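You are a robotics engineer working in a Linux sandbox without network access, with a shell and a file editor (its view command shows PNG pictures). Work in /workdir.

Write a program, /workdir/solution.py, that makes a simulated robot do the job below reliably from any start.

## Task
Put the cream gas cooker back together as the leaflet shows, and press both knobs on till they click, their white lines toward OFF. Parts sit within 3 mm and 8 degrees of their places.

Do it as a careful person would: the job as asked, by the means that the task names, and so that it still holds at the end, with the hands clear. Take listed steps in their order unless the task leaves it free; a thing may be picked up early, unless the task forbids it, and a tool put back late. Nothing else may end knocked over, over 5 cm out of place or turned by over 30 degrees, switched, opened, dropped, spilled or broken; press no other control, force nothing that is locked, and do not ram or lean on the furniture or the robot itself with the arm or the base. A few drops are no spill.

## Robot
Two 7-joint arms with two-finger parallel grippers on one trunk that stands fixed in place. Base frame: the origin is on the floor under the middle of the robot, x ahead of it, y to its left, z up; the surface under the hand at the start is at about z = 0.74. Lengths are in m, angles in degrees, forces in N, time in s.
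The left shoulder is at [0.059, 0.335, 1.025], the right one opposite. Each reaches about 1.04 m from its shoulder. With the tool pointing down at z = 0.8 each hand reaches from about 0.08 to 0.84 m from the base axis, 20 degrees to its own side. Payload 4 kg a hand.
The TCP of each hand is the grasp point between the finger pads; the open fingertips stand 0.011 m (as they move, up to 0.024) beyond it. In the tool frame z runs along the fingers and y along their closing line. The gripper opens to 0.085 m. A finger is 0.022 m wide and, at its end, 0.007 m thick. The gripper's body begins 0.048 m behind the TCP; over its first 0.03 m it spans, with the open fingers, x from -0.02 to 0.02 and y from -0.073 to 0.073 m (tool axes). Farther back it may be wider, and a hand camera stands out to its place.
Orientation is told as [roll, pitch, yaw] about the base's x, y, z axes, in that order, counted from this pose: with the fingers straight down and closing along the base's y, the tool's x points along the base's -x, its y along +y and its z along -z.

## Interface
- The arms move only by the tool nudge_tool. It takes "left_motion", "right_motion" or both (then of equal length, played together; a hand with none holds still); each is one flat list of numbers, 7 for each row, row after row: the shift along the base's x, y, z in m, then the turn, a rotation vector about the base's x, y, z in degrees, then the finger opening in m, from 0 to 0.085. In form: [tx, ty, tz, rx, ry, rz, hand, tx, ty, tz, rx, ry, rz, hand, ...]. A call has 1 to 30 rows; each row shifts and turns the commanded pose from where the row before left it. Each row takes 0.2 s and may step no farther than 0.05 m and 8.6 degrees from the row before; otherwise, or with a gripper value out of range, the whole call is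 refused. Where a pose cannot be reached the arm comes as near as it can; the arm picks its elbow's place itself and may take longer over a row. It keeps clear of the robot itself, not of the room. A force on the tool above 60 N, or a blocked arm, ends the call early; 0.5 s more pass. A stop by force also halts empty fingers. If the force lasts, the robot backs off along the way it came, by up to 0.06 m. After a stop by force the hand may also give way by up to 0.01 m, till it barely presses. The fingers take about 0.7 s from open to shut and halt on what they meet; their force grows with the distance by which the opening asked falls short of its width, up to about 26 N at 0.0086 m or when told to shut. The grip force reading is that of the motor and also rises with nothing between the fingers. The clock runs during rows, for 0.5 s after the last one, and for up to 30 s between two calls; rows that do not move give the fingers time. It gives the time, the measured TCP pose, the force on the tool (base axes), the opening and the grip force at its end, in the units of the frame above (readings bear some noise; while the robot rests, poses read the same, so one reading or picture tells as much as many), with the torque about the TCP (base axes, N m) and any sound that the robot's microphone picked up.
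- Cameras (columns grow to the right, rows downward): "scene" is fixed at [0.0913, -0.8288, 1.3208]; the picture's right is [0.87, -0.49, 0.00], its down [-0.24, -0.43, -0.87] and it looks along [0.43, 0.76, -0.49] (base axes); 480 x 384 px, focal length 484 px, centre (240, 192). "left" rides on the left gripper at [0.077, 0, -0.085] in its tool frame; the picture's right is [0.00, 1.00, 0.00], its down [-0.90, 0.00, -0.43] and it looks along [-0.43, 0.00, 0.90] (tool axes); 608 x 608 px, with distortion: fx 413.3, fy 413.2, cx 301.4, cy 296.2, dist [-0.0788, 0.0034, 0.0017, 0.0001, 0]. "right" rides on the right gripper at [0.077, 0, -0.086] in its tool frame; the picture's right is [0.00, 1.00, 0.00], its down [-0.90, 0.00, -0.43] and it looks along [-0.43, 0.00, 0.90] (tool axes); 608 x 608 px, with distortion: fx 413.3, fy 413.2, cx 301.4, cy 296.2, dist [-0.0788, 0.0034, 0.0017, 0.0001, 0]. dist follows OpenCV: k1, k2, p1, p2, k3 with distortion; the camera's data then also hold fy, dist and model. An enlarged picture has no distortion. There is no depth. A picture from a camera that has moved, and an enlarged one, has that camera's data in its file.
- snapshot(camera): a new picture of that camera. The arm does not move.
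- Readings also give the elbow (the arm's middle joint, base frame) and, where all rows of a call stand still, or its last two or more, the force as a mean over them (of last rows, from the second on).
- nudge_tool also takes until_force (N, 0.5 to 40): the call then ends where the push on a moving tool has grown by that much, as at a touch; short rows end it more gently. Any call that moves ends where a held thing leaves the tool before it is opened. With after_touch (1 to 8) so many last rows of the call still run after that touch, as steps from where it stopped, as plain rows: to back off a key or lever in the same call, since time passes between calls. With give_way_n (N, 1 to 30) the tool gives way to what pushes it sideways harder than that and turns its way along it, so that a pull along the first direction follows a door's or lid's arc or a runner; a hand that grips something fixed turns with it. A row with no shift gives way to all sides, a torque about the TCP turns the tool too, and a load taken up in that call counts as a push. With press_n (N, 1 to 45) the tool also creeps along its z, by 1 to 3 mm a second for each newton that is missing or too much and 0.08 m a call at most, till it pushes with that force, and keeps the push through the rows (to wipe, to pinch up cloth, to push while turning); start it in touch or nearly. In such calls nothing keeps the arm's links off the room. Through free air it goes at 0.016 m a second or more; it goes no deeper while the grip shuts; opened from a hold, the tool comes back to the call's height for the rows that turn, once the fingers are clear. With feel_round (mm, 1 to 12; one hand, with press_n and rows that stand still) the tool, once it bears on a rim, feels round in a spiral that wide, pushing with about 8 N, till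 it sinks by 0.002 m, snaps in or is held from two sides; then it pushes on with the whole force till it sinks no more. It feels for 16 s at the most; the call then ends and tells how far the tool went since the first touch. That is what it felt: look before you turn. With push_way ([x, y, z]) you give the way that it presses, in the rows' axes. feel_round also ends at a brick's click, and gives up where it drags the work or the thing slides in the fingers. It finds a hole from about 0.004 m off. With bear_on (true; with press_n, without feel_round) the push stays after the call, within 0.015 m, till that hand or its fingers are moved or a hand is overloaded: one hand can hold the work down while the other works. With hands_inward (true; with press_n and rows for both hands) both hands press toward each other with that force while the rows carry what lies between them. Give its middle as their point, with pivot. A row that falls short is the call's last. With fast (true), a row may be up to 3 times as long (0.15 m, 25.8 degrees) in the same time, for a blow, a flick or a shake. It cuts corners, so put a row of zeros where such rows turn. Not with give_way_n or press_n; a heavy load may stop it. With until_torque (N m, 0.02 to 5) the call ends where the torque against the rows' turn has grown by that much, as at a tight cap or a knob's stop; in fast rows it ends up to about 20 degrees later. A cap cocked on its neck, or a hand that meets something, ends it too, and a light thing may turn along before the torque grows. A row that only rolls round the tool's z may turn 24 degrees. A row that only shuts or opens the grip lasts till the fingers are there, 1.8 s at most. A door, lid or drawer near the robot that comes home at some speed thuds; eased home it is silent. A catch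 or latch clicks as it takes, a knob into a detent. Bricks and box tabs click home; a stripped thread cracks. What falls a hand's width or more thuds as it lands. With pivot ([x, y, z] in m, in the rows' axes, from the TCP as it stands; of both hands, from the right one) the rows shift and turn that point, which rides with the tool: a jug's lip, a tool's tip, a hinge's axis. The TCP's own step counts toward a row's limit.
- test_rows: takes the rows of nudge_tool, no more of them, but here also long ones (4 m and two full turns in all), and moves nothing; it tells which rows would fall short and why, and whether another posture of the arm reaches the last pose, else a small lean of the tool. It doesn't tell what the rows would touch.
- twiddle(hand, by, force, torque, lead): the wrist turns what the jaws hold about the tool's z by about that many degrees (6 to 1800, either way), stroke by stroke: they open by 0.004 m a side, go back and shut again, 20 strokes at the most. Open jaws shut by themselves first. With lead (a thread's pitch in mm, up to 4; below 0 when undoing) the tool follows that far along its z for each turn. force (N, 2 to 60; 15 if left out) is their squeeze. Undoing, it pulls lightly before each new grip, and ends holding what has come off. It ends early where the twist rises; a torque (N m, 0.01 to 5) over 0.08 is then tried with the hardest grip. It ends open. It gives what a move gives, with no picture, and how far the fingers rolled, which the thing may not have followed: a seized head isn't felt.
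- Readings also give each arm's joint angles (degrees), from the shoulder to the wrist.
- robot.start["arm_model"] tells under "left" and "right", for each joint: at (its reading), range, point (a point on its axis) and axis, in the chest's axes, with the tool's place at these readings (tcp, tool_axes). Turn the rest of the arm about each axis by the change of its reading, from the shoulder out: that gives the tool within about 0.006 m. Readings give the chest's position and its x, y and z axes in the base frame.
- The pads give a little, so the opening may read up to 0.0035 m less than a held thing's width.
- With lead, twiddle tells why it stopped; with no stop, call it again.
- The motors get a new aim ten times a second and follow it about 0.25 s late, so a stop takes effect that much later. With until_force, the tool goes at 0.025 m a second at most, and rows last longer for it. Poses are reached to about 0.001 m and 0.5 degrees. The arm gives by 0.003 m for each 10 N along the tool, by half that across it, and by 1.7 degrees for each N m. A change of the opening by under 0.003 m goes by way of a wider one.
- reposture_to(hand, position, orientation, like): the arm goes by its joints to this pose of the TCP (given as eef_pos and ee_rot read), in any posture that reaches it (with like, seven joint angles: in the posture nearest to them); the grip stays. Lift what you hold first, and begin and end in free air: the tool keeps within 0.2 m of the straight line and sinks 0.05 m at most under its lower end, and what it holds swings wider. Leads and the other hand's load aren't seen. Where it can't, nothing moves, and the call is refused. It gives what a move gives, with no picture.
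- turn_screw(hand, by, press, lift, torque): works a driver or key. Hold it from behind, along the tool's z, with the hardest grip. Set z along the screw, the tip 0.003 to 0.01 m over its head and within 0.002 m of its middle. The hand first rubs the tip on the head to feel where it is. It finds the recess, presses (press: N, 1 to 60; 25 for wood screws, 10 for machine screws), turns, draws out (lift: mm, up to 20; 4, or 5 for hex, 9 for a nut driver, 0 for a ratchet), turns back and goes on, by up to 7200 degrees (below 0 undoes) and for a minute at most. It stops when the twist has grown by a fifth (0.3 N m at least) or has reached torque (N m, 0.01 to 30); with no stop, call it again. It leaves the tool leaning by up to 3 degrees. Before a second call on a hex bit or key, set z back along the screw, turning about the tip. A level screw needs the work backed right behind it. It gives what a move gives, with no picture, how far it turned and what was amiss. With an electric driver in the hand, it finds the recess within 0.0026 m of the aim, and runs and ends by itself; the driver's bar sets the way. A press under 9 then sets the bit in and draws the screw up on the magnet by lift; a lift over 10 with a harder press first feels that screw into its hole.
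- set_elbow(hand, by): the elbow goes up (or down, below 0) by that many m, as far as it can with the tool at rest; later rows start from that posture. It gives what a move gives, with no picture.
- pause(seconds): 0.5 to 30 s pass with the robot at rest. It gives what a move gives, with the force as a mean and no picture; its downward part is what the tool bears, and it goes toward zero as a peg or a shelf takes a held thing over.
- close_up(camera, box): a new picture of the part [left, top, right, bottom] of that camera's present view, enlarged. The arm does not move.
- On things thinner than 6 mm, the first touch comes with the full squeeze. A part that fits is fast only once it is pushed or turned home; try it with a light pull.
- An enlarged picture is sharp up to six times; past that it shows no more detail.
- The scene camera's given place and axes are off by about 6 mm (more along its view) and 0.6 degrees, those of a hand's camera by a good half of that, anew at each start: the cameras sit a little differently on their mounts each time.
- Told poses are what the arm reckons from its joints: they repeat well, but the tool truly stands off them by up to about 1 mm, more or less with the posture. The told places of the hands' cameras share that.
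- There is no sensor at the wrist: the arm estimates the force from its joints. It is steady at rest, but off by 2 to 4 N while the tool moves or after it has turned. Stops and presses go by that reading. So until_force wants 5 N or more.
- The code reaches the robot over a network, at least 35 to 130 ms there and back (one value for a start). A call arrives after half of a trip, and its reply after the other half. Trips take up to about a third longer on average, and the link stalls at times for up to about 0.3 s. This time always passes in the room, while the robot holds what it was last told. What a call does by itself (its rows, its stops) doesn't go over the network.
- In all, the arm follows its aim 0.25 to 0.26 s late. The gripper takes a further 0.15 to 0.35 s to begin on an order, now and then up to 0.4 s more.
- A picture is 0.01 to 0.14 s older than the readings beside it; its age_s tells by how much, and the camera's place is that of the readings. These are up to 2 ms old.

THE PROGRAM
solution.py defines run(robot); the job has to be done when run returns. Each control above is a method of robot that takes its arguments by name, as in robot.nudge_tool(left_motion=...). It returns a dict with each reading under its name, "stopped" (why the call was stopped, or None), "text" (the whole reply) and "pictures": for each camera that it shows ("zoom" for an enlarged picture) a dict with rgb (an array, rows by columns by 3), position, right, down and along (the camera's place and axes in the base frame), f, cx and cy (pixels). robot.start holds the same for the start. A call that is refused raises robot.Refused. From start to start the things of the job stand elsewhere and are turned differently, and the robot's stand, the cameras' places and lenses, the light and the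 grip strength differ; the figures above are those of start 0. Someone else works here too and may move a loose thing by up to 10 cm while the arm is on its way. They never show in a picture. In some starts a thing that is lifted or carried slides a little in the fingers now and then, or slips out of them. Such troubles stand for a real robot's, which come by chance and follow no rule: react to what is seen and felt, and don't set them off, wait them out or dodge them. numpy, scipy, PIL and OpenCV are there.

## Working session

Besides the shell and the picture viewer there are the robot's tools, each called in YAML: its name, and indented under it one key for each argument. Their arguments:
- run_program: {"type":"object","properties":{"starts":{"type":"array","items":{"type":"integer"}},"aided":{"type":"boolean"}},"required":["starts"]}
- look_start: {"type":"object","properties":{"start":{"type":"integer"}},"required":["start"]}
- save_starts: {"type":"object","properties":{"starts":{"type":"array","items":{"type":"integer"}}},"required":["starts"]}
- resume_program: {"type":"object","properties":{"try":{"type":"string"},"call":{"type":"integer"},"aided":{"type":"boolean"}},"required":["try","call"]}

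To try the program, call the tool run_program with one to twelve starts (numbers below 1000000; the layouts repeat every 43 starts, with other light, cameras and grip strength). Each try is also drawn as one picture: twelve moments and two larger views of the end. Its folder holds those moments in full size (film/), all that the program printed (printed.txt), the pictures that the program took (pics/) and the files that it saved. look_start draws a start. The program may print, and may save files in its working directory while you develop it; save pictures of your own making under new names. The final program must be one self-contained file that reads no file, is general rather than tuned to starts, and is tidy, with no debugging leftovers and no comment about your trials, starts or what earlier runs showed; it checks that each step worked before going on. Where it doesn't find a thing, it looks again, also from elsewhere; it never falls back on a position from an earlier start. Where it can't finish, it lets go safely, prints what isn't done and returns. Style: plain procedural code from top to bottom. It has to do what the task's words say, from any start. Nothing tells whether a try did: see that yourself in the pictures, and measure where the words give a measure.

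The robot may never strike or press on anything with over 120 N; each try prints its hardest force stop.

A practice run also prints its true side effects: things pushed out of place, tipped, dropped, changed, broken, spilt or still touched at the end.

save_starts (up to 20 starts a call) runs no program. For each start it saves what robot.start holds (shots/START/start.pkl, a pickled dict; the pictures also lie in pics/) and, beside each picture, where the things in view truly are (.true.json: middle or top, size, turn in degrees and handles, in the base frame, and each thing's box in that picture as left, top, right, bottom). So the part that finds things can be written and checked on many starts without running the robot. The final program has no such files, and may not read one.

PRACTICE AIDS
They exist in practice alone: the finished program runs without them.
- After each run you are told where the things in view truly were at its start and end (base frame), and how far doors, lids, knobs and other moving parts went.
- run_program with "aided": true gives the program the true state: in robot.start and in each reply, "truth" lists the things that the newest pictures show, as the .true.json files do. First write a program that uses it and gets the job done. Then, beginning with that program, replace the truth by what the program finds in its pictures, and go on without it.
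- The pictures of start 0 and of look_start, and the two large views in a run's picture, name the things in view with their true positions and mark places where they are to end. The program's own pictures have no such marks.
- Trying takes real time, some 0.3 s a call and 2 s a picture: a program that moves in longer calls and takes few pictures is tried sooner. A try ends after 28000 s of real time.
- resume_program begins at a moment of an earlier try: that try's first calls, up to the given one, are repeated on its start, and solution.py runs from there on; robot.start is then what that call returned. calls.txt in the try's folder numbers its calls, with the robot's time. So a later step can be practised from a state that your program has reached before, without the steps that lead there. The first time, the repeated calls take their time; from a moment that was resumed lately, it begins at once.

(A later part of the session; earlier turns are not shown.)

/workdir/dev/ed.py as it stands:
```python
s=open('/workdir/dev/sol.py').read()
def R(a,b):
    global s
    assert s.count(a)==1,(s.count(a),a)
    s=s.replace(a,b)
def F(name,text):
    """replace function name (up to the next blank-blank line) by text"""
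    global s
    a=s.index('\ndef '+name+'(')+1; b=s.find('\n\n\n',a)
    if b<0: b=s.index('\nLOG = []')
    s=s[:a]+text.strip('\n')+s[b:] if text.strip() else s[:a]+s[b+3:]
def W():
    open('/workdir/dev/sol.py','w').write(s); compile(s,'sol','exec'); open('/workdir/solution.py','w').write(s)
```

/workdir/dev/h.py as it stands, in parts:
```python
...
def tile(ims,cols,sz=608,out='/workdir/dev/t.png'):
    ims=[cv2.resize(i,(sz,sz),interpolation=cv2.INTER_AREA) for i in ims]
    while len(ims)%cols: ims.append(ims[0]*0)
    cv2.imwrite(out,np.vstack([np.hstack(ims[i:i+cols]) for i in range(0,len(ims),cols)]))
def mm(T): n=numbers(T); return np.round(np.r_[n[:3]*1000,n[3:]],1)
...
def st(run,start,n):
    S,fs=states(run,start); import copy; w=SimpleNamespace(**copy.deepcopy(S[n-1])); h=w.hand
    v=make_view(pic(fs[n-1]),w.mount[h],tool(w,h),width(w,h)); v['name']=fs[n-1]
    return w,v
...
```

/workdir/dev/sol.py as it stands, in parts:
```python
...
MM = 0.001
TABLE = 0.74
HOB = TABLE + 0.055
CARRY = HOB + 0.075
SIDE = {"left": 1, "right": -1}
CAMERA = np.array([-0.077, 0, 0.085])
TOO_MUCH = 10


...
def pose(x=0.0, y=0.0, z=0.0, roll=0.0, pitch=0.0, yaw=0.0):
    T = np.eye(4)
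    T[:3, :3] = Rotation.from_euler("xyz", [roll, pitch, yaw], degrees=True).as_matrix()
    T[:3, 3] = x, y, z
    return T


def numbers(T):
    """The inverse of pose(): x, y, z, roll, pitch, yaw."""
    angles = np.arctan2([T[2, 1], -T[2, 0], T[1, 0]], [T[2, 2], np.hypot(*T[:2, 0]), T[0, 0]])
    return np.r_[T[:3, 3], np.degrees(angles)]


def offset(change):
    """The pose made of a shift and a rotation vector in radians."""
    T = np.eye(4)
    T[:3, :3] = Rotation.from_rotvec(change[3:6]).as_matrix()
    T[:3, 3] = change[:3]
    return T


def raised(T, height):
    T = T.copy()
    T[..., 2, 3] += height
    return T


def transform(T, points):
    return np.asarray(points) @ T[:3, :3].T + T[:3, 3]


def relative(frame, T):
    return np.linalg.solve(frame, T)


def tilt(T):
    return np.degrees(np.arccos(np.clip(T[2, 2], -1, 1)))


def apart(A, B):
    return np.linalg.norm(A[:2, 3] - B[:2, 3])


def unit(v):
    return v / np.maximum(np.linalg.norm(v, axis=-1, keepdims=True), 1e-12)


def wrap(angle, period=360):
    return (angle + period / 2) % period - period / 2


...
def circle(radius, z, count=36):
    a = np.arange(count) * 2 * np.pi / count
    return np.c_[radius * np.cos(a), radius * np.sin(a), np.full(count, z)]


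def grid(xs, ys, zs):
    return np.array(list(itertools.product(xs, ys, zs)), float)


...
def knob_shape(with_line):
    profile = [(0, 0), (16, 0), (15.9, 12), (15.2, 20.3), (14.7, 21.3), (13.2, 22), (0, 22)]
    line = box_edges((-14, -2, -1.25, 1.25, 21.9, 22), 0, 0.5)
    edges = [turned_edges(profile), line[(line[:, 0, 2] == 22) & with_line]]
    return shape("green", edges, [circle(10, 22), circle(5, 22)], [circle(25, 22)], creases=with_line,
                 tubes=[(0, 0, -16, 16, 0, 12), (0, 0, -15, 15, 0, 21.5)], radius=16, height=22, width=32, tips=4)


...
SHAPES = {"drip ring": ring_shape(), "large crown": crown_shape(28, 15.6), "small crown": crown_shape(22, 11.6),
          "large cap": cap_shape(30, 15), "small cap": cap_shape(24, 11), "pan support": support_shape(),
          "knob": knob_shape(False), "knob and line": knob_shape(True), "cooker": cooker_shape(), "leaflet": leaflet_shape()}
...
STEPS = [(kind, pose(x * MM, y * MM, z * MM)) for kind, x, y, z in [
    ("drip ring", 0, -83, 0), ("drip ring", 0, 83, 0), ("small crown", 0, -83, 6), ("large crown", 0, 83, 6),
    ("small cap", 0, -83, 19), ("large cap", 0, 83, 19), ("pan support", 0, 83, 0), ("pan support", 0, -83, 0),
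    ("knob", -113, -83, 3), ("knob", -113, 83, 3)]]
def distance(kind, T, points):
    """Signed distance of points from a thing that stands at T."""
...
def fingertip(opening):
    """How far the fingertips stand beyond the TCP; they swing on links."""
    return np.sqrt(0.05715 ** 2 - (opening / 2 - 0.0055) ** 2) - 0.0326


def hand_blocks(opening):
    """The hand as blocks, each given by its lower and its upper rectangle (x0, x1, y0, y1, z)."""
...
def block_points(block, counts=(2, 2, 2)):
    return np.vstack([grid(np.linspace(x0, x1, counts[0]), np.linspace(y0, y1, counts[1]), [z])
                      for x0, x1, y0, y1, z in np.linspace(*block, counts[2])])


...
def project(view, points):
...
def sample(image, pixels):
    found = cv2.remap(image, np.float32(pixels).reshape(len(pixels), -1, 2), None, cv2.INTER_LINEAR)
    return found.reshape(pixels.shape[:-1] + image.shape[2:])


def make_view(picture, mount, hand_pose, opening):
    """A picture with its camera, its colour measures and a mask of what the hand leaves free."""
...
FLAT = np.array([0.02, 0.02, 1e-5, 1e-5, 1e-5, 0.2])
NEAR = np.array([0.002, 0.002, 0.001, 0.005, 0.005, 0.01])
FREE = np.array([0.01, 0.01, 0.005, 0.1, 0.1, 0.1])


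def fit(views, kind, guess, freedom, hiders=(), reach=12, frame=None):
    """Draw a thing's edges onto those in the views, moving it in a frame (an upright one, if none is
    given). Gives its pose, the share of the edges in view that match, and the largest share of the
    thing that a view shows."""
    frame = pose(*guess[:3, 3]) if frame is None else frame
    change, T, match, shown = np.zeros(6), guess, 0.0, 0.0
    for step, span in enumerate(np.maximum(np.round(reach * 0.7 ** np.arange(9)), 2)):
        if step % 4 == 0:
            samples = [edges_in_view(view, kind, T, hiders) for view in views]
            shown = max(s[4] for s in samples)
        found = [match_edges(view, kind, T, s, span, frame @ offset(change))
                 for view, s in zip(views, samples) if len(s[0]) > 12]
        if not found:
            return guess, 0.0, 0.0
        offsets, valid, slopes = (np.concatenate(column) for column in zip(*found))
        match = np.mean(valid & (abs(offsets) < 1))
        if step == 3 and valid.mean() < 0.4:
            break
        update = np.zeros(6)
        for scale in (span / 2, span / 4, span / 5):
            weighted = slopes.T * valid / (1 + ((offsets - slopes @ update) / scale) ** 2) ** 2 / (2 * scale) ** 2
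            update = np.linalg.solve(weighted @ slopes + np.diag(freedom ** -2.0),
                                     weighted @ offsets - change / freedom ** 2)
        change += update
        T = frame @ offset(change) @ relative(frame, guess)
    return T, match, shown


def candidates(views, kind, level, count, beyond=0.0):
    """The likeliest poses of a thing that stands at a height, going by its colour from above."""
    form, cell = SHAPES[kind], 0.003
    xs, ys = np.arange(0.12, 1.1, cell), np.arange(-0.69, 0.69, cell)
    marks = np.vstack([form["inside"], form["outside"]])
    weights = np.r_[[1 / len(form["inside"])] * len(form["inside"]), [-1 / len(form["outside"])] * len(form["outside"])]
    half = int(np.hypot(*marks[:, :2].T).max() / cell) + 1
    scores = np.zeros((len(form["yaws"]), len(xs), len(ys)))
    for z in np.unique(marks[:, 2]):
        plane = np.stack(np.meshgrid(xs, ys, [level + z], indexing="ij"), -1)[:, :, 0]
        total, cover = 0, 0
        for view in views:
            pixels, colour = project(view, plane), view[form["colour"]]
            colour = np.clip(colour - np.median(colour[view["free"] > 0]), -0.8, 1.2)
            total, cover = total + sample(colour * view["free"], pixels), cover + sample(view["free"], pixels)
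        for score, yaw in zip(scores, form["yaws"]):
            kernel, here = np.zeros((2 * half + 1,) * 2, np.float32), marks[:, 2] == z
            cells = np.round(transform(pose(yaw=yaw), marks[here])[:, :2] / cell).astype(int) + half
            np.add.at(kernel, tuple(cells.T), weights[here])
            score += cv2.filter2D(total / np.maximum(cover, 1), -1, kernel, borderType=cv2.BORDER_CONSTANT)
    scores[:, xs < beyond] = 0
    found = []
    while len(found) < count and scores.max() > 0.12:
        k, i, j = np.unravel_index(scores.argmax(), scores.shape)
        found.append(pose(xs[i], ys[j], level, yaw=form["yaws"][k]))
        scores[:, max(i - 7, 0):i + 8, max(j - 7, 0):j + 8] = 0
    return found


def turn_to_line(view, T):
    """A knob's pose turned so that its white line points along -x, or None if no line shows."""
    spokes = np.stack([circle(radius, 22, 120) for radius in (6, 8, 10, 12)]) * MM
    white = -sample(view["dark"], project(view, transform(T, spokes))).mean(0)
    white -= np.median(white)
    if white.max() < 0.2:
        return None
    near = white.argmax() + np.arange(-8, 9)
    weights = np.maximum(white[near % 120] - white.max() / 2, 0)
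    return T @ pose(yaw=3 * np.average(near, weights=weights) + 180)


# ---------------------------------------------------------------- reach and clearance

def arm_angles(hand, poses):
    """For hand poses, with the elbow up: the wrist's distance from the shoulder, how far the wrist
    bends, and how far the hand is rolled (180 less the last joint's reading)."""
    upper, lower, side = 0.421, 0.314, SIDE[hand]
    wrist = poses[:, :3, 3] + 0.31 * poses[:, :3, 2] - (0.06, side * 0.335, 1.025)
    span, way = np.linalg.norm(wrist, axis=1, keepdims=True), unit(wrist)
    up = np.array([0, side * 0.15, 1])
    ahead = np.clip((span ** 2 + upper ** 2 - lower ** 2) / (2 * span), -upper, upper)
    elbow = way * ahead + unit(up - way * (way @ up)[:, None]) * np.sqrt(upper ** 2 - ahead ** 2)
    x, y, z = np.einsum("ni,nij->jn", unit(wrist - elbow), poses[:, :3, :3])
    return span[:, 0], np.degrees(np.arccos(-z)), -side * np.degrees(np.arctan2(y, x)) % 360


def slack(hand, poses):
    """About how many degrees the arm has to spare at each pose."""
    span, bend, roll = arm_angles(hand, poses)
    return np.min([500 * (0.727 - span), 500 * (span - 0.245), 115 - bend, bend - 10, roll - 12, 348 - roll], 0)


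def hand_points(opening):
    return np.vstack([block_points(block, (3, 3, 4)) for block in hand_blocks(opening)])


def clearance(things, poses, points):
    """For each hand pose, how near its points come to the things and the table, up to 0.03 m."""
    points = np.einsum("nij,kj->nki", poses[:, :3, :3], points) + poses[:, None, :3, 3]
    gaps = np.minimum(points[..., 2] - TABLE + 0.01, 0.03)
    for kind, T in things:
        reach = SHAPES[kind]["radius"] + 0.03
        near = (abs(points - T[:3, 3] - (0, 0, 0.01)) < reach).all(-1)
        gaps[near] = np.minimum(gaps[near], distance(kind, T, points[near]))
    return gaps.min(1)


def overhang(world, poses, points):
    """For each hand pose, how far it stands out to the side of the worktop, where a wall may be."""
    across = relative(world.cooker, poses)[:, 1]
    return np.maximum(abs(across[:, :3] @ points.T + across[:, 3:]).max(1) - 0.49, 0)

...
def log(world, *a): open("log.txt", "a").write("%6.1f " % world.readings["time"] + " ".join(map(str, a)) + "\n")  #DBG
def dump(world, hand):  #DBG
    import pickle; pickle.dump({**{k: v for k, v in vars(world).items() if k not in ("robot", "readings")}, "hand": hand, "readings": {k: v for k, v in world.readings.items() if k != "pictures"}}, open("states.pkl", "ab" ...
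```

```bash
cd /workdir/dev; python3 - <<'E'
import ed
from ed import *
R("(-14, -2, -1.25, 1.25, 21.9, 22)","(-14, -1.5, -1.3, 1.3, 21.9, 22)")
R("np.maximum(np.round(reach * 0.7 ** np.arange(9)), 2)","np.maximum(np.round(np.geomspace(reach, 1.2, 10)), 2)")
R("if step == 3 and valid.mean() < 0.4","if step == 5 and valid.mean() < 0.4")
R('''def candidates(views, kind, level, count, beyond=0.0):
    """The likeliest poses of a thing that stands at a height, going by its colour from above."""
    form, cell = SHAPES[kind], 0.003
''','''def candidates(views, form, level, count, beyond=0.0):
    """The likeliest poses of a shape that stands at a height, going by its colour from above."""
    cell = 0.003
''')
F('turn_to_line','''
def turn_to_line(view, T):
    """A knob's pose turned so that its white line points along -x, or None if no line shows."""
    spokes = np.stack([circle(radius, 22, 120) for radius in (5, 7, 9, 11)]) * MM
    red = np.log(6 + sample(view["rgb"], project(view, transform(T, spokes)))[..., 0]).mean(0)
    white = red - np.maximum(np.roll(red, 9), np.roll(red, -9))
    if white.max() < 0.25 or unit(relative(T, view["pose"])[:3, 3])[2] < 0.3:
        return None
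    near = white.argmax() + np.arange(-8, 9)
    weights = np.maximum(white[near % 120] - white.max() / 2, 0)
    return T @ pose(yaw=3 * np.average(near, weights=weights) + 180)


def best_fit(views, kind, guesses, freedom, hiders=(), reach=12, frame=None, enough=0.8):
    """The first fit that matches well enough, else the best. A knob's takes in its line; with its
    top in view and no line, it counts for little."""
    fits = []
    for guess in guesses:
        T, match, shown = fit(views, kind, guess, freedom, hiders, reach, frame)
        if kind == "knob" and match > 0.4:
            facing = [unit(relative(T, view["pose"])[:3, 3])[2] for view in views]
            turned = turn_to_line(views[np.argmax(facing)], T)
            if turned is not None:
                T, match, shown = fit(views, "knob and line", turned, np.r_[freedom[:5], 0.2], hiders, 5, frame)
            elif max(facing) > 0.5:
                match /= 2
        fits.append((T, match, shown))
        if match > enough:
            break
    return max(fits, key=lambda found: found[1])
''')
R('CARRY = HOB + 0.075\n','CARRY = HOB + 0.072\n')
R('TOO_MUCH = 10\n','SHOULDER = np.array([0.06, 0.335, 1.025])\nUPPER_ARM, FOREARM, HAND = 0.4207, 0.3144, 0.3095\nTOO_MUCH = 10\n')
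dbg=ed.s[ed.s.index('LOG = []'):]
ed.s=ed.s[:ed.s.index('# ---------------------------------------------------------------- reach and clearance')]+'''# ---------------------------------------------------------------- reach and clearance

def mirrored(hand, poses):
    """The right arm is the mirror image of the left one, with the same joint readings."""
    mirror = np.diag([1, SIDE[hand], 1, 1])
    return mirror @ poses @ mirror


def postures(hand, poses):
    """Joint angles that reach hand poses with the elbow straight up, out of the way of walls."""
    poses = mirrored(hand, poses)
    x, y, z = (poses[:, :3, 3] + HAND * poses[:, :3, 2] - SHOULDER).T
    elbow = np.arccos(np.clip((x * x + y * y + z * z - UPPER_ARM ** 2 - FOREARM ** 2) / (2 * UPPER_ARM * FOREARM), -1, 1))
    lean = np.arctan2(np.hypot(x, y), z) - np.arctan2(FOREARM * np.sin(elbow), UPPER_ARM + FOREARM * np.cos(elbow))
    heading = np.arctan2(y, x)
    forearm = Rotation.from_euler("ZY", np.c_[heading, lean + elbow])
    wrist = (forearm.inv() * Rotation.from_matrix(poses[:, :3, :3] * (1, -1, -1))).as_euler("ZYZ")
    return np.degrees(np.c_[-heading, lean, np.zeros(len(poses)), elbow, wrist])


def hand_poses(hand, joints):
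    upper = Rotation.from_euler("ZYZ", joints[:, :3] * (-1, 1, 1), degrees=True)
    forearm = upper * Rotation.from_euler("Y", joints[:, 3:4], degrees=True)
    wrist = forearm * Rotation.from_euler("ZYZ", joints[:, 4:], degrees=True)
    poses = np.tile(np.eye(4), (len(joints), 1, 1))
    poses[:, :3, :3] = wrist.as_matrix() * (1, -1, -1)
    poses[:, :3, 3] = SHOULDER + upper.apply([0, 0, UPPER_ARM]) + forearm.apply([0, 0, FOREARM]) + wrist.apply([0, 0, HAND])
    return mirrored(hand, poses)


def slack(joints):
    """About how many degrees the arm has to spare in each posture."""
    _, _, _, elbow, twist, bend, roll = joints.T
    return np.min([0.7 * (elbow - 16), 142 - elbow, 130 - abs(twist), 114 - bend, bend - 10, 170 - abs(roll)], 0)


def hand_points(opening):
    return np.vstack([block_points(block, (3, 3, 4)) for block in hand_blocks(opening)])


def clearance(things, poses, points):
    """For each hand pose, how near its points come to the things and the table, up to 0.03 m."""
    points = np.einsum("nij,kj->nki", poses[:, :3, :3], points) + poses[:, None, :3, 3]
    gaps = np.minimum(5 * (points[..., 2] - TABLE), 0.03)
    for kind, T in things:
        near = (abs(points - T[:3, 3]) < SHAPES[kind]["radius"] + 0.04).all(-1)
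        gaps[near] = np.minimum(gaps[near], distance(kind, T, points[near]))
    return gaps.min(1)


def overhang(world, hand, poses, points):
    """For each hand pose, how far hand or elbow stand out to the side of the table, where a wall may be."""
    across = SIDE[hand] * relative(world.cooker, poses)[:, 1]
    heading, lean = np.radians(postures(hand, poses)[:, :2].T)
    elbow = SHOULDER[1] - UPPER_ARM * np.sin(heading) * np.sin(lean) - max(SIDE[hand] * world.cooker[1, 3], 0)
    return np.maximum(np.maximum((across[:, :3] @ points.T + across[:, 3:]).max(1), elbow + 0.095) - 0.485, 0)


def strain(world, hand, poses, points, things, least=0.002):
    """A cost for each hand pose; TOO_MUCH or more where it is out of reach or too near to something."""
    spare, gap = slack(postures(hand, poses)), np.zeros(len(poses))
    gap[spare > 0] = clearance(things, poses[spare > 0], points)
    return (np.maximum(1 - spare / 15, 0) ** 2 + 3 * np.maximum(1 - gap / 0.013, 0) ** 2
            + (overhang(world, hand, poses, points) / 0.012) ** 2 + TOO_MUCH * (gap < least))


def obstacles(world, but=None):
    return [thing for thing in [("cooker", world.cooker)] + world.fixed + world.loose if thing is not but]


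# ---------------------------------------------------------------- moving

def note(world, reply):
    world.readings.update(reply)
    world.heard += re.findall(r"snap|click|pop", " ".join(re.findall(r"heard: (.*)", reply["text"])))
    for line in reply["text"].split("\\n"):  #DBG
        if re.search("heard|reach|stopped|back", line) and "as much as was asked" not in line: log(world, "  |", line[:200], *([mm(tool(world, world.busy))] if "left the" in line else []))  #DBG


def tool(world, hand):
    return pose(*world.readings[hand + "_eef_pos"], *world.readings[hand + "_ee_rot"])


def width(world, hand):
    return world.readings[hand + "_gripper_width"]


def holding(world, hand):
    return world.opening[hand] == 0 and width(world, hand) > 0.0015


def arrived(world, hand, goal):
    miss = abs(numbers(relative(goal, tool(world, hand))))
    return not world.readings["stopped"] and miss[:3].max() < 0.008 and miss[3:].max() < 3


def straight(world, hand, goal, step=0.02, **options):
    """Take the hand along a straight line, so far in each row. Tells whether it got there."""
    start = tool(world, hand)
    shift = goal[:3, 3] - start[:3, 3]
    turn = Rotation.from_matrix(goal[:3, :3] @ start[:3, :3].T).as_rotvec(degrees=True)
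    count = int(np.clip(np.ceil(max(np.linalg.norm(shift) / step, np.linalg.norm(turn) / 5)), 2, 30))
    row = [*(shift / count).tolist(), *(turn / count).tolist(), world.opening[hand]]
    note(world, world.robot.nudge_tool(**{hand + "_motion": row * count}, **options))
    return arrived(world, hand, goal)


def set_grip(world, hand, opening):
    world.opening[hand] = opening
    note(world, world.robot.nudge_tool(**{hand + "_motion": [0, 0, 0, 0, 0, 0, opening] * 2}))


def rise(world, hand, points):
    """Lift the hand till its points are above all that stands on the table or the cooker."""
    here = tool(world, hand)
    height = CARRY - transform(here, points)[:, 2].min()
    if height > 0.005:
        straight(world, hand, raised(here, height))


def route(world, hand, goal, points):
    """Stops on a free way to the goal, for an arm that goes from each to the next by its joints."""
    start, end = np.array(world.readings[hand + "_joint angles"]), postures(hand, goal[None])[0]
    first, middle = tool(world, hand), hand_poses(hand, (start + end)[None] / 2)[0]
    ways = [[goal]]
    for back, up in [(0, 0.04), (0.1, 0.02), (0.2, 0.02), (0.1, 0.08)]:
        near, half, far = (pose(-min(back, max(T[0, 3] - 0.42, 0)), 0, up) @ T for T in (first, middle, goal))
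        inward = pose(0, -SIDE[hand] * 0.08)
        ways += [[half, goal], [near, far, goal], [inward @ half, goal], [inward @ near, inward @ far, goal]]

    def cost(stops):
        corners = np.vstack([start, postures(hand, np.array(stops))])
        joints = np.vstack([np.linspace(a, b, int(abs(b - a).max() / 8) + 8)[1:] for a, b in zip(corners, corners[1:])])
        poses = hand_poses(hand, joints)
        return (len(poses) / 30 + max(5 - slack(corners[1:]).min(), 0) + overhang(world, hand, poses, points).max() / 0.01
                + (1 - clearance(obstacles(world), poses, points).min() / 0.03) ** 2 * 4)

    return min(ways, key=cost)


def travel(world, hand, goal, opening, load=np.zeros((0, 3))):
    """Take the hand, with the points of its load, through free air. Tells whether it got there."""
    if world.busy not in (None, hand):
        park(world)
    world.busy = hand
    for _ in range(2):
        rise(world, hand, np.vstack([hand_points(width(world, hand)), load]))
        if opening != world.opening[hand]:
            set_grip(world, hand, opening)
        for stop in route(world, hand, goal, np.vstack([hand_points(width(world, hand)), load])):
            if len(load) and not holding(world, hand):
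                return False
            target = numbers(stop).tolist()
            try:
                note(world, world.robot.reposture_to(hand=hand, position=target[:3], orientation=target[3:],
                                                     like=postures(hand, stop[None])[0].tolist()))
            except world.robot.Refused:
                log(world, "!! refused", __import__("sys").exc_info()[1])  #DBG
                straight(world, hand, stop, 0.03)
            log(world, "  at", hand, mm(stop), "J", np.int32(world.readings[hand + "_joint angles"]), np.int32(world.readings[hand + "_joint angles"] - postures(hand, stop[None])[0]))  #DBG
            if not arrived(world, hand, stop):
                log(world, "  TRAVEL FAILED", hand, mm(stop), mm(tool(world, hand)))  #DBG
                break
        else:
            return True
    return False


def park(world):
    """Take the busy hand out of the way."""
    hand = world.busy
    travel(world, hand, pose(0.38, SIDE[hand] * 0.36, 1.02, yaw=SIDE[hand] * 90), world.opening[hand])
    world.busy = None


# ---------------------------------------------------------------- looking

def snapshot(world, hand):
    reply = world.robot.snapshot(camera=hand)
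    note(world, reply)
    world.npic = getattr(world, "npic", 0) + 1  #DBG
    log(world, "  pic", world.npic, hand, width(world, hand))  #DBG
    dump(world, hand)  #DBG
    return make_view(reply["pictures"][hand], world.mount[hand], tool(world, hand), width(world, hand))


def look_at(world, target, span, slant, yaw, hand=None):
    """A list with a view of a point from about that far, that slanted and with the hand about that
    far turned outward; it is empty if the hand can't get there."""
    hand = hand or ("left" if target[1] > world.cooker[1, 3] else "right")
    options = list(itertools.product((span, span - 0.06), range(0, 51, 10), range(0, 360, 15)))
    sight = np.array([np.sin(np.radians(12)), 0, -np.cos(np.radians(12))])
    poses = np.array([pose(*target, 0, 12 - s, SIDE[hand] * y) @ pose(*(-CAMERA - d * sight)) for d, s, y in options])
    cost = np.array([(span - d) / 0.1 + abs(s - slant) / 20 + abs(wrap(y - yaw)) / 45 for d, s, y in options])
    cost += strain(world, hand, poses, hand_points(0.085), obstacles(world), 0.025)
    cost[poses[:, 2, 3] < CARRY + 0.01] = TOO_MUCH
    if cost.min() < TOO_MUCH and travel(world, hand, poses[cost.argmin()], 0.085):
        return [snapshot(world, hand)]
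    return []


def fit_cooker(view, guess):
    guesses = [guess @ pose(*shift) for shift in np.vstack([np.zeros(3), np.eye(3), -np.eye(3)]) * 0.014]
    return best_fit([view], "cooker", guesses, FREE * (1, 1, 2, 0.2, 0.2, 1), reach=36, enough=0.65)


def find_cooker(world):
    """Find the cooker in the first pictures, or else in pictures from other places."""
    views = [make_view(world.robot.start["pictures"][hand], np.eye(4), tool(world, hand), 0.085) for hand in SIDE]
    for hand, x in [(None, None)] + list(itertools.product(SIDE, (0.4, 0.55))):
        if hand and travel(world, hand, pose(x, SIDE[hand] * 0.1, 1.08, yaw=SIDE[hand] * 20), 0.085):
            views = [snapshot(world, hand)]
        for guess in candidates(views, SHAPES["cooker"], HOB, 3):
            T, match, shown = max((fit_cooker(view, guess) for view in views), key=lambda found: found[1] * found[2])
            if match > 0.5 and shown > 0.4:
                world.cooker = pose(*T[:2, 3], HOB, yaw=numbers(T)[5])
                return True
    return False


def calibrate(world, hand, views):
    """Work out how the hand's camera sits, from views of the cooker. Tells whether they agree."""
    marks, seen = grid([-0.113, -0.068, 0, 0.068], [-0.15, -0.083, 0, 0.083, 0.15], [0.008]), []
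    for view in views:
        T, match, shown = fit_cooker(view, world.cooker)
        log(world, "  cooker", mm(T), round(match, 2), round(shown, 2))  #DBG
        pixels = project(view, transform(T, marks))
        free = sample(view["free"], pixels) > 0
        if match > 0.5 and shown > 0.5:
            seen.append((view, marks[free], pixels[free]))
    if len(seen) < 3:
        return False

    def misses(x):
        cooker = pose(x[6], x[7], HOB, yaw=x[8])
        rows = [project(dict(view, pose=view["told"] @ offset(x)), transform(cooker, points)) - pixels
                for view, points, pixels in seen]
        return np.r_[np.vstack(rows).ravel(), x[:3] / 0.004, x[3:6] / 0.006]

    result = least_squares(misses, np.r_[np.zeros(6), numbers(world.cooker)[[0, 1, 5]]], loss="soft_l1", x_scale="jac")
    log(world, "CAL", hand, np.round(result.x[:3] * 1000, 1), np.round(np.degrees(result.x[3:6]), 2), np.round(result.x[6:], 4), result.fun.std().round(2))  #DBG
    world.mount[hand] = offset(result.x)
    world.cooker = pose(*result.x[6:8], HOB, yaw=result.x[8])
    for view in views:
        view["pose"] = view["told"] @ world.mount[hand]
    return np.median(abs(result.fun)) < 1


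def study_cooker(world):
    """Look at the cooker from several sides with each hand, calibrate, and find the leaflet behind it."""
    all_views, places = [], []
    for hand, side in SIDE.items():
        views = []
        for x, y, span, slant, yaw in [(-0.03, 0, 0.27, 0, 170), (-0.03, 0.03, 0.32, 10, 90), (0.05, 0.05, 0.36, 40, 0),
                                       (-0.03, 0, 0.3, 20, 30), (-0.03, 0, 0.25, 10, 135), (-0.03, 0, 0.25, 10, 60)]:
            views += look_at(world, transform(world.cooker, (x, side * y, 0)), span, slant, yaw, hand)
            if len(views) >= 3 and calibrate(world, hand, views):
                break
        else:
            return False
        all_views += views
        places.append(numbers(world.cooker))
    world.cooker = pose(*np.mean(places, 0))
    world.fixed = [("leaflet", T) for T in candidates(all_views, SHAPES["leaflet"], TABLE, 1, world.cooker[0, 3] + 0.11)]
    log(world, "LEAFLET", [mm(relative(world.cooker, T @ pose(0.0965))) for _, T in world.fixed])  #DBG
    return True


def looks_like(view, kind, T):
    """Whether the colour at a pose is that of the part, and not that of another."""
    form = SHAPES[kind]
    inside, outside = (project(view, transform(T, form[side])) for side in ("inside", "outside"))
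    inside, outside = (pixels[sample(view["free"], pixels) > 0.5] for pixels in (inside, outside))
    if min(len(inside), len(outside)) < 8:
        return False
    contrast = {colour: np.median(sample(view[colour], inside)) - np.percentile(sample(view[colour], outside), 35)
                for colour in (form["colour"], "brass", "green")}
    return contrast.pop(form["colour"]) > 0.2 and (form["colour"] != "dark" or max(contrast.values()) < 0.7)


def locate(world, view, kind, guess):
    """Fit a loose part whose height and tilt are known. Gives its pose and how well it matches:
    0 if it is not there, None if the view can't tell."""
    hiders = [thing for thing in obstacles(world) if np.linalg.norm(thing[1][:3, 3] - guess[:3, 3]) > 0.015]
    guesses = [pose(shift, shift) @ guess for shift in (0, 0.003, -0.003)]
    T, match, shown = best_fit([view], kind, guesses, FLAT, hiders)
    if shown < (0.55 if SHAPES[kind]["radius"] > 0.05 else 0.75) or unit(view["pose"][:3, 3] - T[:3, 3])[2] < 0.7:
        return guess, None
    if match > 0.45: log(world, "    loc", kind, mm(T), round(match, 2), round(shown, 2), looks_like(view, kind, T))  #DBG
    return T, match * (match > 0.62 and (tilt(T) > 30 or looks_like(view, kind, T)))


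def take_stock(world, view):
    """Bring the list of loose parts up to date with what a view shows."""
    old = world.loose  #DBG
    found = [(kind, *locate(world, view, kind, T)) for kind, T in world.loose]
    found = [part for part in found if part[2] != 0]
    world.loose = [(kind, T) for kind, T, _ in found]
    for kind in dict(world.steps):
        for guess in candidates([view], SHAPES[kind], TABLE, 4):
            if all(apart(guess, T) > 0.015 for _, T, match in found if match and match > 0.8):
                T, match = locate(world, view, kind, guess)
                found += [(kind, T, match)] if match else []
    world.loose = []
    for kind, T, _ in sorted(found, key=lambda part: -(part[2] or 0)):
        if all(apart(T, other) > 0.02 for _, other in world.loose):
            world.loose.append((kind, T))
    for tag, A, B in (("  GONE", old, world.loose), ("  NEW", world.loose, old)):  #DBG
        for k, T in A:  #DBG
            if not any(k == k2 and apart(T, T2) < 0.004 for k2, T2 in B): log(world, tag, k, mm(T))  #DBG


def lying_ways(kind):
    """The poses in which a part may come to lie on a point of a surface."""
    if kind == "pan support":
        return [pose()]
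    radius, height = SHAPES[kind]["radius"], SHAPES[kind]["height"]
    on_side = [pose(z=radius, pitch=90, yaw=yaw) @ pose(z=-height / 2) for yaw in range(0, 360, 45)]
    return [pose(), pose(z=height, roll=180)] + ([] if kind == "drip ring" else on_side)


def middle_of(kind, T):
    return transform(T, (0, 0, SHAPES[kind]["height"] / 2))


def fit_any_way(world, views, kind, spots, reach):
    """The best fit of a part with its middle near one of the spots, whichever way up it lies."""
    fits = [best_fit(views, kind, [spot @ pose(*-middle_of(kind, way)) @ way], FREE * (1, 1, 1, 3, 3, 3),
                     obstacles(world), reach, spot) for spot in spots for way in lying_ways(kind)]
    return max(fits, key=lambda found: found[1] * min(found[2], 0.5))


def find_stray(world, view, kind):
    """Look in a view for a part that lies tipped over or on the cooker, and measure it from two sides."""
    form, eye = SHAPES[kind], view["pose"][:3, 3]
    if form["radius"] < 0.05:
        size = form["radius"] / MM
        form = dict(form, inside=np.vstack([circle(size * 0.3, 10), circle(size * 0.7, 10)]) * MM,
                    outside=circle(size + 12, 10) * MM)
    known = [project(view, middle_of(other, T)) for other, T in world.fixed + world.loose
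             if other.split()[-1] == kind.split()[-1]]
    spots = [raised(T, SHAPES[kind]["height"] / 2 + 0.004) for level in (TABLE, HOB, HOB + 0.035)
             for T in candidates([view], form, level, 3)]
    spots = [T for T in spots if all(np.linalg.norm(project(view, T[:3, 3]) - pixel) > 15 for pixel in known)
             and unit(eye - T[:3, 3])[2] > 0.7]
    if not spots:
        return
    T, match, shown = fit_any_way(world, [view], kind, spots, 14)
    log(world, "  stray?", kind, mm(T), round(match, 2), round(shown, 2), len(spots))  #DBG
    views = []
    for yaw in (45, 180):
        if match < 0.5 or shown < 0.35 or T[2, 3] < TABLE - 0.03:
            return
        views += look_at(world, middle_of(kind, T), 0.24 + SHAPES[kind]["radius"], 30, yaw)
        T, match, shown = fit_any_way(world, [view] + views, kind, [pose(*middle_of(kind, T), yaw=numbers(T)[5])], 20)
        log(world, "!! stray", kind, mm(T), round(tilt(T)), round(match, 2), round(shown, 2))  #DBG
    if match > 0.5:
        world.loose.append((kind, T))


def missing(world):
    needed, known = [kind for kind, _ in world.steps], [kind for kind, _ in world.loose]
    return [kind for kind in dict(world.steps) if needed.count(kind) > known.count(kind)]


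def search(world, kind=None):
    """Look over the table till every loose part is found. With a kind of part, look for that one
    however it lies, beginning where a part was last."""
    spots = [(x, side * y) for group in ([(0, 0.36)], [(0.17, 0.36), (-0.17, 0.36), (-0.19, 0.05), (0.12, 0.08)],
                                         [(-0.03, 0.1), (0.32, 0.38), (0, 0.45)]) for side in (-1, 1) for x, y in group]
    targets = list(transform(world.cooker, [(x, y, TABLE - HOB) for x, y in spots]))
    if kind:
        last = np.r_[world.last[:2, 3], TABLE]
        targets = [last] + sorted(targets, key=lambda target: np.linalg.norm(target - last))
    for target in targets:
        if not missing(world) or (kind and kind not in missing(world)):
            break
        log(world, "SEARCH", missing(world))  #DBG
        for view in look_at(world, target, 0.41, 0, 90):
            take_stock(world, view)
            if kind in missing(world):
                find_stray(world, view, kind)


# ---------------------------------------------------------------- grasping

def wide(kind):
    """The opening with which the fingers go round a part."""
    return SHAPES[kind]["width"] + 0.018


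def grasps(kind, leans):
    """Hand poses in a part's frame, each with a cost for how far the hand leans."""
    form = SHAPES[kind]
    if kind == "drip ring":
        holds = [pose(0, side * 0.0542, form["tips"], roll=-side * 10) for side in (1, -1)]
    else:
        holds = [pose(0.033 if kind == "pan support" else 0, 0, form["tips"])]
    for lean, hold in itertools.product(leans, holds):
        slant = np.sin(np.radians(lean))
        tips = pose(-0.008 * slant * (form["width"] > 0.01), 0, 0.011 * abs(slant), pitch=lean)
        yield abs(lean) / 30, hold @ tips @ pose(z=fingertip(form["width"]))


def spins(kind):
    return np.array([pose(yaw=yaw) for yaw in range(0, 360, 90 if kind == "pan support" else 10)])


def levelled(T):
    """A round part's pose, turned about its own axis so that its y axis is level."""
    return T @ pose(yaw=np.degrees(np.arctan2(-T[2, 1], -T[2, 0])))


def plan_move(world, thing, place, to_seat):
    """The easiest way to take a loose part to a place: the hand, its poses at both ends and the part's
    new pose; None if there is none. A part that is upside down is laid on its side."""
    kind, T = thing
    form, things, points = SHAPES[kind], obstacles(world, thing), hand_points(wide(kind))
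    points = np.vstack([points, points[points[:, 2] < 0.02] + (0, 0, 0.006)])
    flip, rests, leans = pose(), [pose()], (0, -12, 12, -22, 22, -32, 32)
    if tilt(T) > 35 and form["radius"] < 0.05:
        T, leans = levelled(T), (-30, 30, -38, 38, -45, 45, -52, 52, -58, 58)
        if tilt(T) > 125:
            flip = pose(z=form["height"], roll=180)
            rests = [pose(z=form["radius"], pitch=pitch) @ pose(z=-form["height"] / 2) for pitch in (-90, 90)]
    least, plan = TOO_MUCH, None
    for (lean, grasp), hand, rest in itertools.product(grasps(kind, leans), SIDE, rests):
        if lean < least:
            ends = T @ spins(kind), place @ spins(kind) @ rest
            costs = [np.maximum(strain(world, hand, poses, points, things),
                                strain(world, hand, raised(poses, CARRY + 0.025 - poses[0, 2, 3]), points, things))
                     + abs(postures(hand, poses)[:, 6] - 90) / 900 + 0.3 * (0.5 - SIDE[hand] * poses[0, 1, 3])
                     for poses in (end @ flip @ grasp for end in ends)]
            i, j = (costs[0] + costs[1]).argmin(), (costs[0] + costs[1]).argmin()
            if not (kind == "knob" and to_seat):
                i, j = costs[0].argmin(), costs[1].argmin()
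            if lean + costs[0][i] + costs[1][j] < least:
                least = lean + costs[0][i] + costs[1][j]
                plan = hand, ends[0][i] @ flip @ grasp, ends[1][j] @ flip @ grasp, ends[1][j]
    log(world, "PLAN", kind, mm(thing[1]), round(least, 2), to_seat, *([plan[0], mm(plan[1]), mm(plan[2])] if plan else []))  #DBG
    return plan


def plan_relay(world, thing):
    """A plan that takes a part to a roomy place on the table, from where it is easier to grip."""
    spots = transform(world.cooker, grid(np.arange(-0.16, 0.15, 0.04), np.arange(-0.36, 0.37, 0.04), [TABLE - HOB]))
    room = np.min([distance(kind, T, spots) if kind in ("cooker", "leaflet") else
                   np.linalg.norm(spots - T[:3, 3], axis=1) - SHAPES[kind]["radius"]
                   for kind, T in obstacles(world, thing)], 0) - SHAPES[thing[0]]["radius"]
    merit = np.minimum(room, 0.08) - 0.1 * abs(spots[:, 0] - 0.52) - 0.05 * np.linalg.norm(spots - thing[1][:3, 3], axis=1)
    plans = (plan_move(world, thing, pose(*spots[i]), False) for i in np.argsort(-merit)[:8] if room[i] > 0.005)
    return next(filter(None, plans), None)


def pick(world, hand, thing, goal):
    """Go to a loose part, make sure that it is still there, and grip it. Gives its pose in the hand."""
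    kind = thing[0]
    if not travel(world, hand, raised(goal, max(CARRY + 0.025 - goal[2, 3], 0.07)), wide(kind)):
        return None
    for height, step in ((0.045, 0.005), (0.012, 0.005)):
        take_stock(world, snapshot(world, hand))
        same = [other for other in world.loose if other[0] == kind and apart(other[1], thing[1]) < 0.006]
        if not same:
            return None
        goal = follow_part(kind, thing[1], same[0][1]) @ goal
        thing = same[0]
        if strain(world, hand, goal[None], hand_points(wide(kind)), obstacles(world, thing), 0.0005)[0] >= TOO_MUCH:
            log(world, "!! tight")  #DBG
            return None
        if not straight(world, hand, raised(goal, height), step, until_force=8):
            log(world, "!! stopped on the way down", mm(tool(world, hand)))  #DBG
            return None
    straight(world, hand, goal, 0.003, until_force=7)
    if tool(world, hand)[2, 3] > goal[2, 3] + 0.004:
        log(world, "!! stopped at the end", mm(tool(world, hand)))  #DBG
        return None
    set_grip(world, hand, 0)
    log(world, "  GRIP", kind, mm(relative(goal, tool(world, hand))), width(world, hand), world.readings[hand + "_gripper_force"], world.readings[hand + "_contact_force"])  #DBG
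    if abs(width(world, hand) - SHAPES[kind]["width"]) > 0.0042:
        log(world, "!! wrong width")  #DBG
        set_grip(world, hand, wide(kind))
        return None
    world.loose = [other for other in world.loose if other is not thing]
    return relative(tool(world, hand), thing[1])


def follow_part(kind, old, new):
    """The least motion that takes a part from one pose to another, given its symmetry."""
    turn = relative(new, old)
    yaw = np.degrees(np.arctan2(turn[1, 0] - turn[0, 1], turn[0, 0] + turn[1, 1]))
    if kind == "pan support":
        yaw = 90 * round(yaw / 90)
    return new @ pose(yaw=yaw) @ np.linalg.inv(old)


# ---------------------------------------------------------------- fitting the parts

def load_points(kind, held):
    return transform(held, SHAPES[kind]["edges"][::5, 0])


def carry(world, hand, kind, held, goal):
    """Carry the held part to above where the hand's goal puts it. Tells whether it got there."""
    load = load_points(kind, held)
    return travel(world, hand, raised(goal, CARRY - transform(goal, load)[:, 2].min()), 0, load) and holding(world, hand)


def see_in_hand(world, view, kind, held):
    """Where the part now is in the hand; it may have slid or swung between the fingers."""
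    grip = pose(z=0.008 - fingertip(SHAPES[kind]["width"]))
    guesses = [view["hand"] @ grip @ pose(z=-drop, pitch=swing) @ relative(grip, held)
               for drop, swing in itertools.product((0, 0.006), (0, -10, 10, -22, 22))]
    T, match, shown = best_fit([view], kind, guesses, IN_HAND, reach=20, frame=view["hand"] @ grip)
    log(world, "  HELD", kind, mm(relative(grip, relative(view["hand"], T) @ np.linalg.inv(held) @ grip)), round(match, 2), round(shown, 2))  #DBG
    return relative(view["hand"], T) if match > 0.45 else held


def lower(world, hand, goal):
    """Lower the held part gently till it bears. Gives how far above the goal the hand came to rest."""
    world.heard.clear()
    if straight(world, hand, raised(goal, 0.016), 0.005, until_force=8):
        if straight(world, hand, raised(goal, 0.004), 0.002, until_force=8):
            straight(world, hand, raised(goal, -0.002), 0.001, until_force=7)
    log(world, "  DOWN", mm(pose(*(numbers(tool(world, hand)) - numbers(goal)))), world.readings[hand + "_contact_force"], bool(world.readings["stopped"]), world.heard)  #DBG
    return tool(world, hand)[2, 3] - goal[2, 3]


def clicked(world):
    return bool(world.heard) and world.heard[-1] != "pop"


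def press_knob(world, hand):
    """Push the knob on a little at a time till it clicks."""
    for _ in range(4):
        if not clicked(world) and world.readings[hand + "_contact_force"][2] < 12:
            straight(world, hand, raised(tool(world, hand), -0.0015), 0.001)
            log(world, "  PRESS", mm(tool(world, hand)), world.readings[hand + "_contact_force"], world.heard)  #DBG
    return clicked(world)


def seat_in_view(world, view, seat, hiders):
    """A seat's pose, measured anew from what a view shows of the cooker."""
    cooker, match, shown = fit([view], "cooker", world.cooker, NEAR, world.fixed + hiders, 6, world.cooker @ seat)
    log(world, "  HOB", mm(relative(world.cooker @ seat, cooker @ seat)), round(match, 2), round(shown, 2))  #DBG
    x, y, _, _, _, yaw = numbers((cooker if match > 0.5 else world.cooker) @ seat)
    return pose(x, y, HOB + seat[2, 3], yaw=yaw)


def insert(world, hand, kind, held, seat, goal):
    """Carry the held part over its seat, line it up by eye and set it in. Tells whether it went in,
    and where it is in the hand."""
    for x, y in [(0, 0), (0, 0), (2, 0), (-2, 0), (0, 2), (0, -2)]:
        for _ in range(3):
            if not carry(world, hand, kind, held, goal):
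                return False, held
            view, before = snapshot(world, hand), goal
            held = see_in_hand(world, view, kind, held)
            place = seat_in_view(world, view, seat, [(kind, view["hand"] @ held)]) @ pose(x * MM, y * MM)
            goal = place @ np.linalg.inv(held) if kind == "knob" else follow_part(kind, goal @ held, place) @ goal
            if abs(numbers(relative(before, goal))[3:]).max() < 6:
                break
        if slack(postures(hand, goal[None]))[0] < -2:
            break
        height = lower(world, hand, goal)
        if height < 0.0025 and holding(world, hand) and (kind != "knob" or press_knob(world, hand)):
            return True, held
    return False, held


def set_down(world, hand, kind, held, place, goal):
    """Put the held part on the table and let go."""
    if holding(world, hand) and carry(world, hand, kind, held, goal):
        held = see_in_hand(world, snapshot(world, hand), kind, held)
        lower(world, hand, follow_part(kind, goal @ held, place) @ goal)
    elif holding(world, hand):
        straight(world, hand, raised(tool(world, hand), TABLE - CARRY), 0.004, until_force=6)
    world.last = tool(world, hand) @ held
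    set_grip(world, hand, wide(kind))


def seated(world, view, kind, seat):
    """Whether a view shows a part in its seat."""
    place = seat_in_view(world, view, seat, [(kind, world.cooker @ seat)])
    hiders = [thing for thing in obstacles(world) if thing[0] != kind or apart(thing[1], place) > 0.01]
    T, match, shown = best_fit([view], kind, [place], FLAT * (1, 1, 40, 1, 1, 1), hiders, 6)
    log(world, "  SEATED?", kind, mm(relative(place, T)), round(match, 2), round(shown, 2))  #DBG
    return (match > 0.55 and apart(T, place) < 0.003 and T[2, 3] < place[2, 3] + 0.003
            and (kind != "knob" or abs(numbers(relative(place, T))[5]) < 6))


def fit_part(world, kind, seat):
    """One go at bringing a part to its seat. Tells whether it sits there."""
    if kind in missing(world):
        search(world, kind)
    things = [thing for thing in world.loose if thing[0] == kind]
    if not things:
        return False
    thing = max(things, key=lambda thing: (thing[1][2, 3] > HOB - 0.01, thing[1][1, 3] * seat[1, 3]))
    direct = tilt(thing[1]) < 35 and plan_move(world, thing, world.cooker @ seat, True)
    plan = direct or plan_relay(world, thing)
    world.last = thing[1]
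    if not plan:
        world.loose = [other for other in world.loose if other is not thing]
        return False
    hand, take, give, place = plan
    held = pick(world, hand, thing, take)
    if held is None:
        return False
    if not direct:
        set_down(world, hand, kind, held, place, give)
        return False
    done, held = insert(world, hand, kind, held, seat, give)
    if not done:
        set_down(world, hand, kind, held, thing[1], take)
        return False
    set_grip(world, hand, wide(kind))
    straight(world, hand, raised(tool(world, hand), 0.08), 0.015)
    return seated(world, snapshot(world, hand), kind, seat) and (kind != "knob" or clicked(world))


def run(robot):
    world = SimpleNamespace(robot=robot, readings=dict(robot.start), heard=[], busy="right", last=pose(0.5),
                            opening=dict.fromkeys(SIDE, 0.085), mount=dict.fromkeys(SIDE, np.eye(4)),
                            cooker=pose(0.6, 0, HOB), fixed=[], loose=[], steps=list(STEPS))
    if find_cooker(world) and study_cooker(world):
        search(world)
        for kind, seat in STEPS:
            if not any(fit_part(world, kind, seat) for _ in range(5)):
                break
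            world.fixed.append((kind, world.cooker @ seat))
            world.steps.pop(0)
    park(world)
    if world.steps:
        print("Not done:", ", ".join(("left " if seat[1, 3] > 0 else "right ") + kind for kind, seat in world.steps))
'''+dbg
R("FREE = np.array([0.01, 0.01, 0.005, 0.1, 0.1, 0.1])\n","FREE = np.array([0.01, 0.01, 0.005, 0.1, 0.1, 0.1])\nIN_HAND = np.array([0.005, 0.002, 0.005, 0.03, 0.1, 0.05])\n")
W()
E
cat > t7.py <<'E'
from h import *
w,v=st(13,3,54)
for h in SIDE:
    q=np.array([w.readings[h+'_joint angles']]); print(mm(hand_poses(h,q)[0]),mm(tool(w,h)),q,postures(h,tool(w,h)[None]))
T=pose(.5,-.2,.9,10,-20,130); print(mm(hand_poses('right',postures('right',T[None]))[0]))
t=time.time(); take_stock(w,v); print('stock',time.time()-t)
rest=[[st(13,3,56)[1]],[st(13,3,57)[1]]]
sol.look_at=lambda *a:rest.pop()
t=time.time(); find_stray(w,v,'knob'); print('stray',time.time()-t)
t=time.time(); p=plan_relay(w,w.loose[0]); print('relay',time.time()-t)
w.loose=[('knob',pose(.6,.4,.762,roll=180))]; p=plan_relay(w,w.loose[0]); print(mm(p[3]))
for k,hh,r in (('large cap',.016,.03),('small crown',.02,.022)):
  w.loose=[(k,pose(.6,.4,.74+hh,roll=180))]; p=plan_relay(w,w.loose[0]); print(mm(p[3])); w.loose=[(k,p[3])]; p=plan_relay(w,w.loose[0])
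t=time.time(); print([mm(T) for T in route(w,'left',raised(p[1],.12),hand_points(.05))],time.time()-t)
for a in ((13,3,50),(13,1,44),(13,1,47),(12,0,47),(12,0,51)):
    w,v=st(*a)
    if w.opening[w.hand]: continue
    T=see_in_hand(w,v,'knob',pose(z=-.0276)); print(mm(v['hand']@T))
    w,v=st(*a[:2],a[2]+1); print(seated(w,v,*w.steps[0]))
E
python3 t7.py
```

```text
[ 593.1  419.  1054.4   -0.1    1.8   89.8] [ 590.7  412.5 1056.2   -0.1    1.8   89.8] [[-18.3  33.3 -16.7  60.2   7.3  87.7  94.1]] [[-9.34 32.06  0.   60.85 -1.79 87.29 99.63]]
[ 382.8 -366.3 1019.9   -0.1   -0.   -60.1] [ 381.  -360.2 1019.2   -0.2   -0.   -60.1] [[-12.3   4.4  -7.4 107.1   0.7  68.6 124.6]] [[ -4.38   4.17   0.   107.46   0.12  68.54 124.24]]
[ 500. -200.  900.   10.  -20.  130.]
    loc knob [635.2 369.7 740.0 -0.0 -0.0 39.5] 0.58 1.0 True
stock 0.13196587562561035
  stray? knob [622.7 362.7 752.4 84.6 87.0 114.2] 0.98 1.0 6
!! stray knob [622.5 362.6 754.5 100.5 89.1 130.2] 90 0.98 1.0
!! stray knob [622.2 362.5 755.9 89.9 -61.5 119.9] 90 0.84 1.0
stray 1.0631835460662842
PLAN knob [622.2 362.5 755.9 89.9 -61.5 119.9] 10 False
PLAN knob [622.2 362.5 755.9 89.9 -61.5 119.9] 10 False
PLAN knob [622.2 362.5 755.9 89.9 -61.5 119.9] 10 False
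PLAN knob [622.2 362.5 755.9 89.9 -61.5 119.9] 10 False
PLAN knob [622.2 362.5 755.9 89.9 -61.5 119.9] 10 False
PLAN knob [622.2 362.5 755.9 89.9 -61.5 119.9] 10 False
PLAN knob [622.2 362.5 755.9 89.9 -61.5 119.9] 10 False
PLAN knob [622.2 362.5 755.9 89.9 -61.5 119.9] 10 False
relay 3.17937970161438
PLAN knob [600.0 400.0 762.0 180.0 -0.0 0.0] 1.64 False left [598.3 390.6 769.4 -0.0 -38.0 80.0] [516.9 393.1 765.6 0.0 52.0 -70.0]
[514.4 400.  756.    0.   90.  110. ]
PLAN large cap [600.0 400.0 756.0 180.0 -0.0 0.0] 1.64 False left [598.8 393.3 766.3 -0.0 -38.0 80.0] [516.8 393.2 776.8 0.0 52.0 -70.0]
[513.3 402.8 770.    0.   90.  110. ]
PLAN large cap [513.3 402.8 770.0 0.0 90.0 110.0] 10 False
PLAN large cap [513.3 402.8 770.0 0.0 90.0 110.0] 10 False
PLAN large cap [513.3 402.8 770.0 0.0 90.0 110.0] 10 False
PLAN large cap [513.3 402.8 770.0 0.0 90.0 110.0] 10 False
PLAN large cap [513.3 402.8 770.0 0.0 90.0 110.0] 10 False
PLAN large cap [513.3 402.8 770.0 0.0 90.0 110.0] 10 False
PLAN large cap [513.3 402.8 770.0 0.0 90.0 110.0] 10 False
PLAN large cap [513.3 402.8 770.0 0.0 90.0 110.0] 10 False
PLAN small crown [600.0 400.0 760.0 180.0 -0.0 0.0] 1.64 False left [598.5 391.4 768.2 -0.0 -38.0 80.0] [516.8 393.2 770.7 0.0 52.0 -70.0]
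[514. 401. 762.   0.  90. 110.]
PLAN small crown [514.0 401.0 762.0 0.0 90.0 110.0] 10 False
PLAN small crown [514.0 401.0 762.0 0.0 90.0 110.0] 10 False
PLAN small crown [514.0 401.0 762.0 0.0 90.0 110.0] 10 False
PLAN small crown [514.0 401.0 762.0 0.0 90.0 110.0] 10 False
PLAN small crown [514.0 401.0 762.0 0.0 90.0 110.0] 10 False
PLAN small crown [514.0 401.0 762.0 0.0 90.0 110.0] 10 False
PLAN small crown [514.0 401.0 762.0 0.0 90.0 110.0] 10 False
PLAN small crown [514.0 401.0 762.0 0.0 90.0 110.0] 10 FalseTraceback (most recent call last):
  File "/workdir/dev/t7.py", line 14, in <module>
    t=time.time(); print([mm(T) for T in route(w,'left',raised(p[1],.12),hand_points(.05))],time.time()-t)
                                                               ~^^^
TypeError: 'NoneType' object is not subscriptable
```

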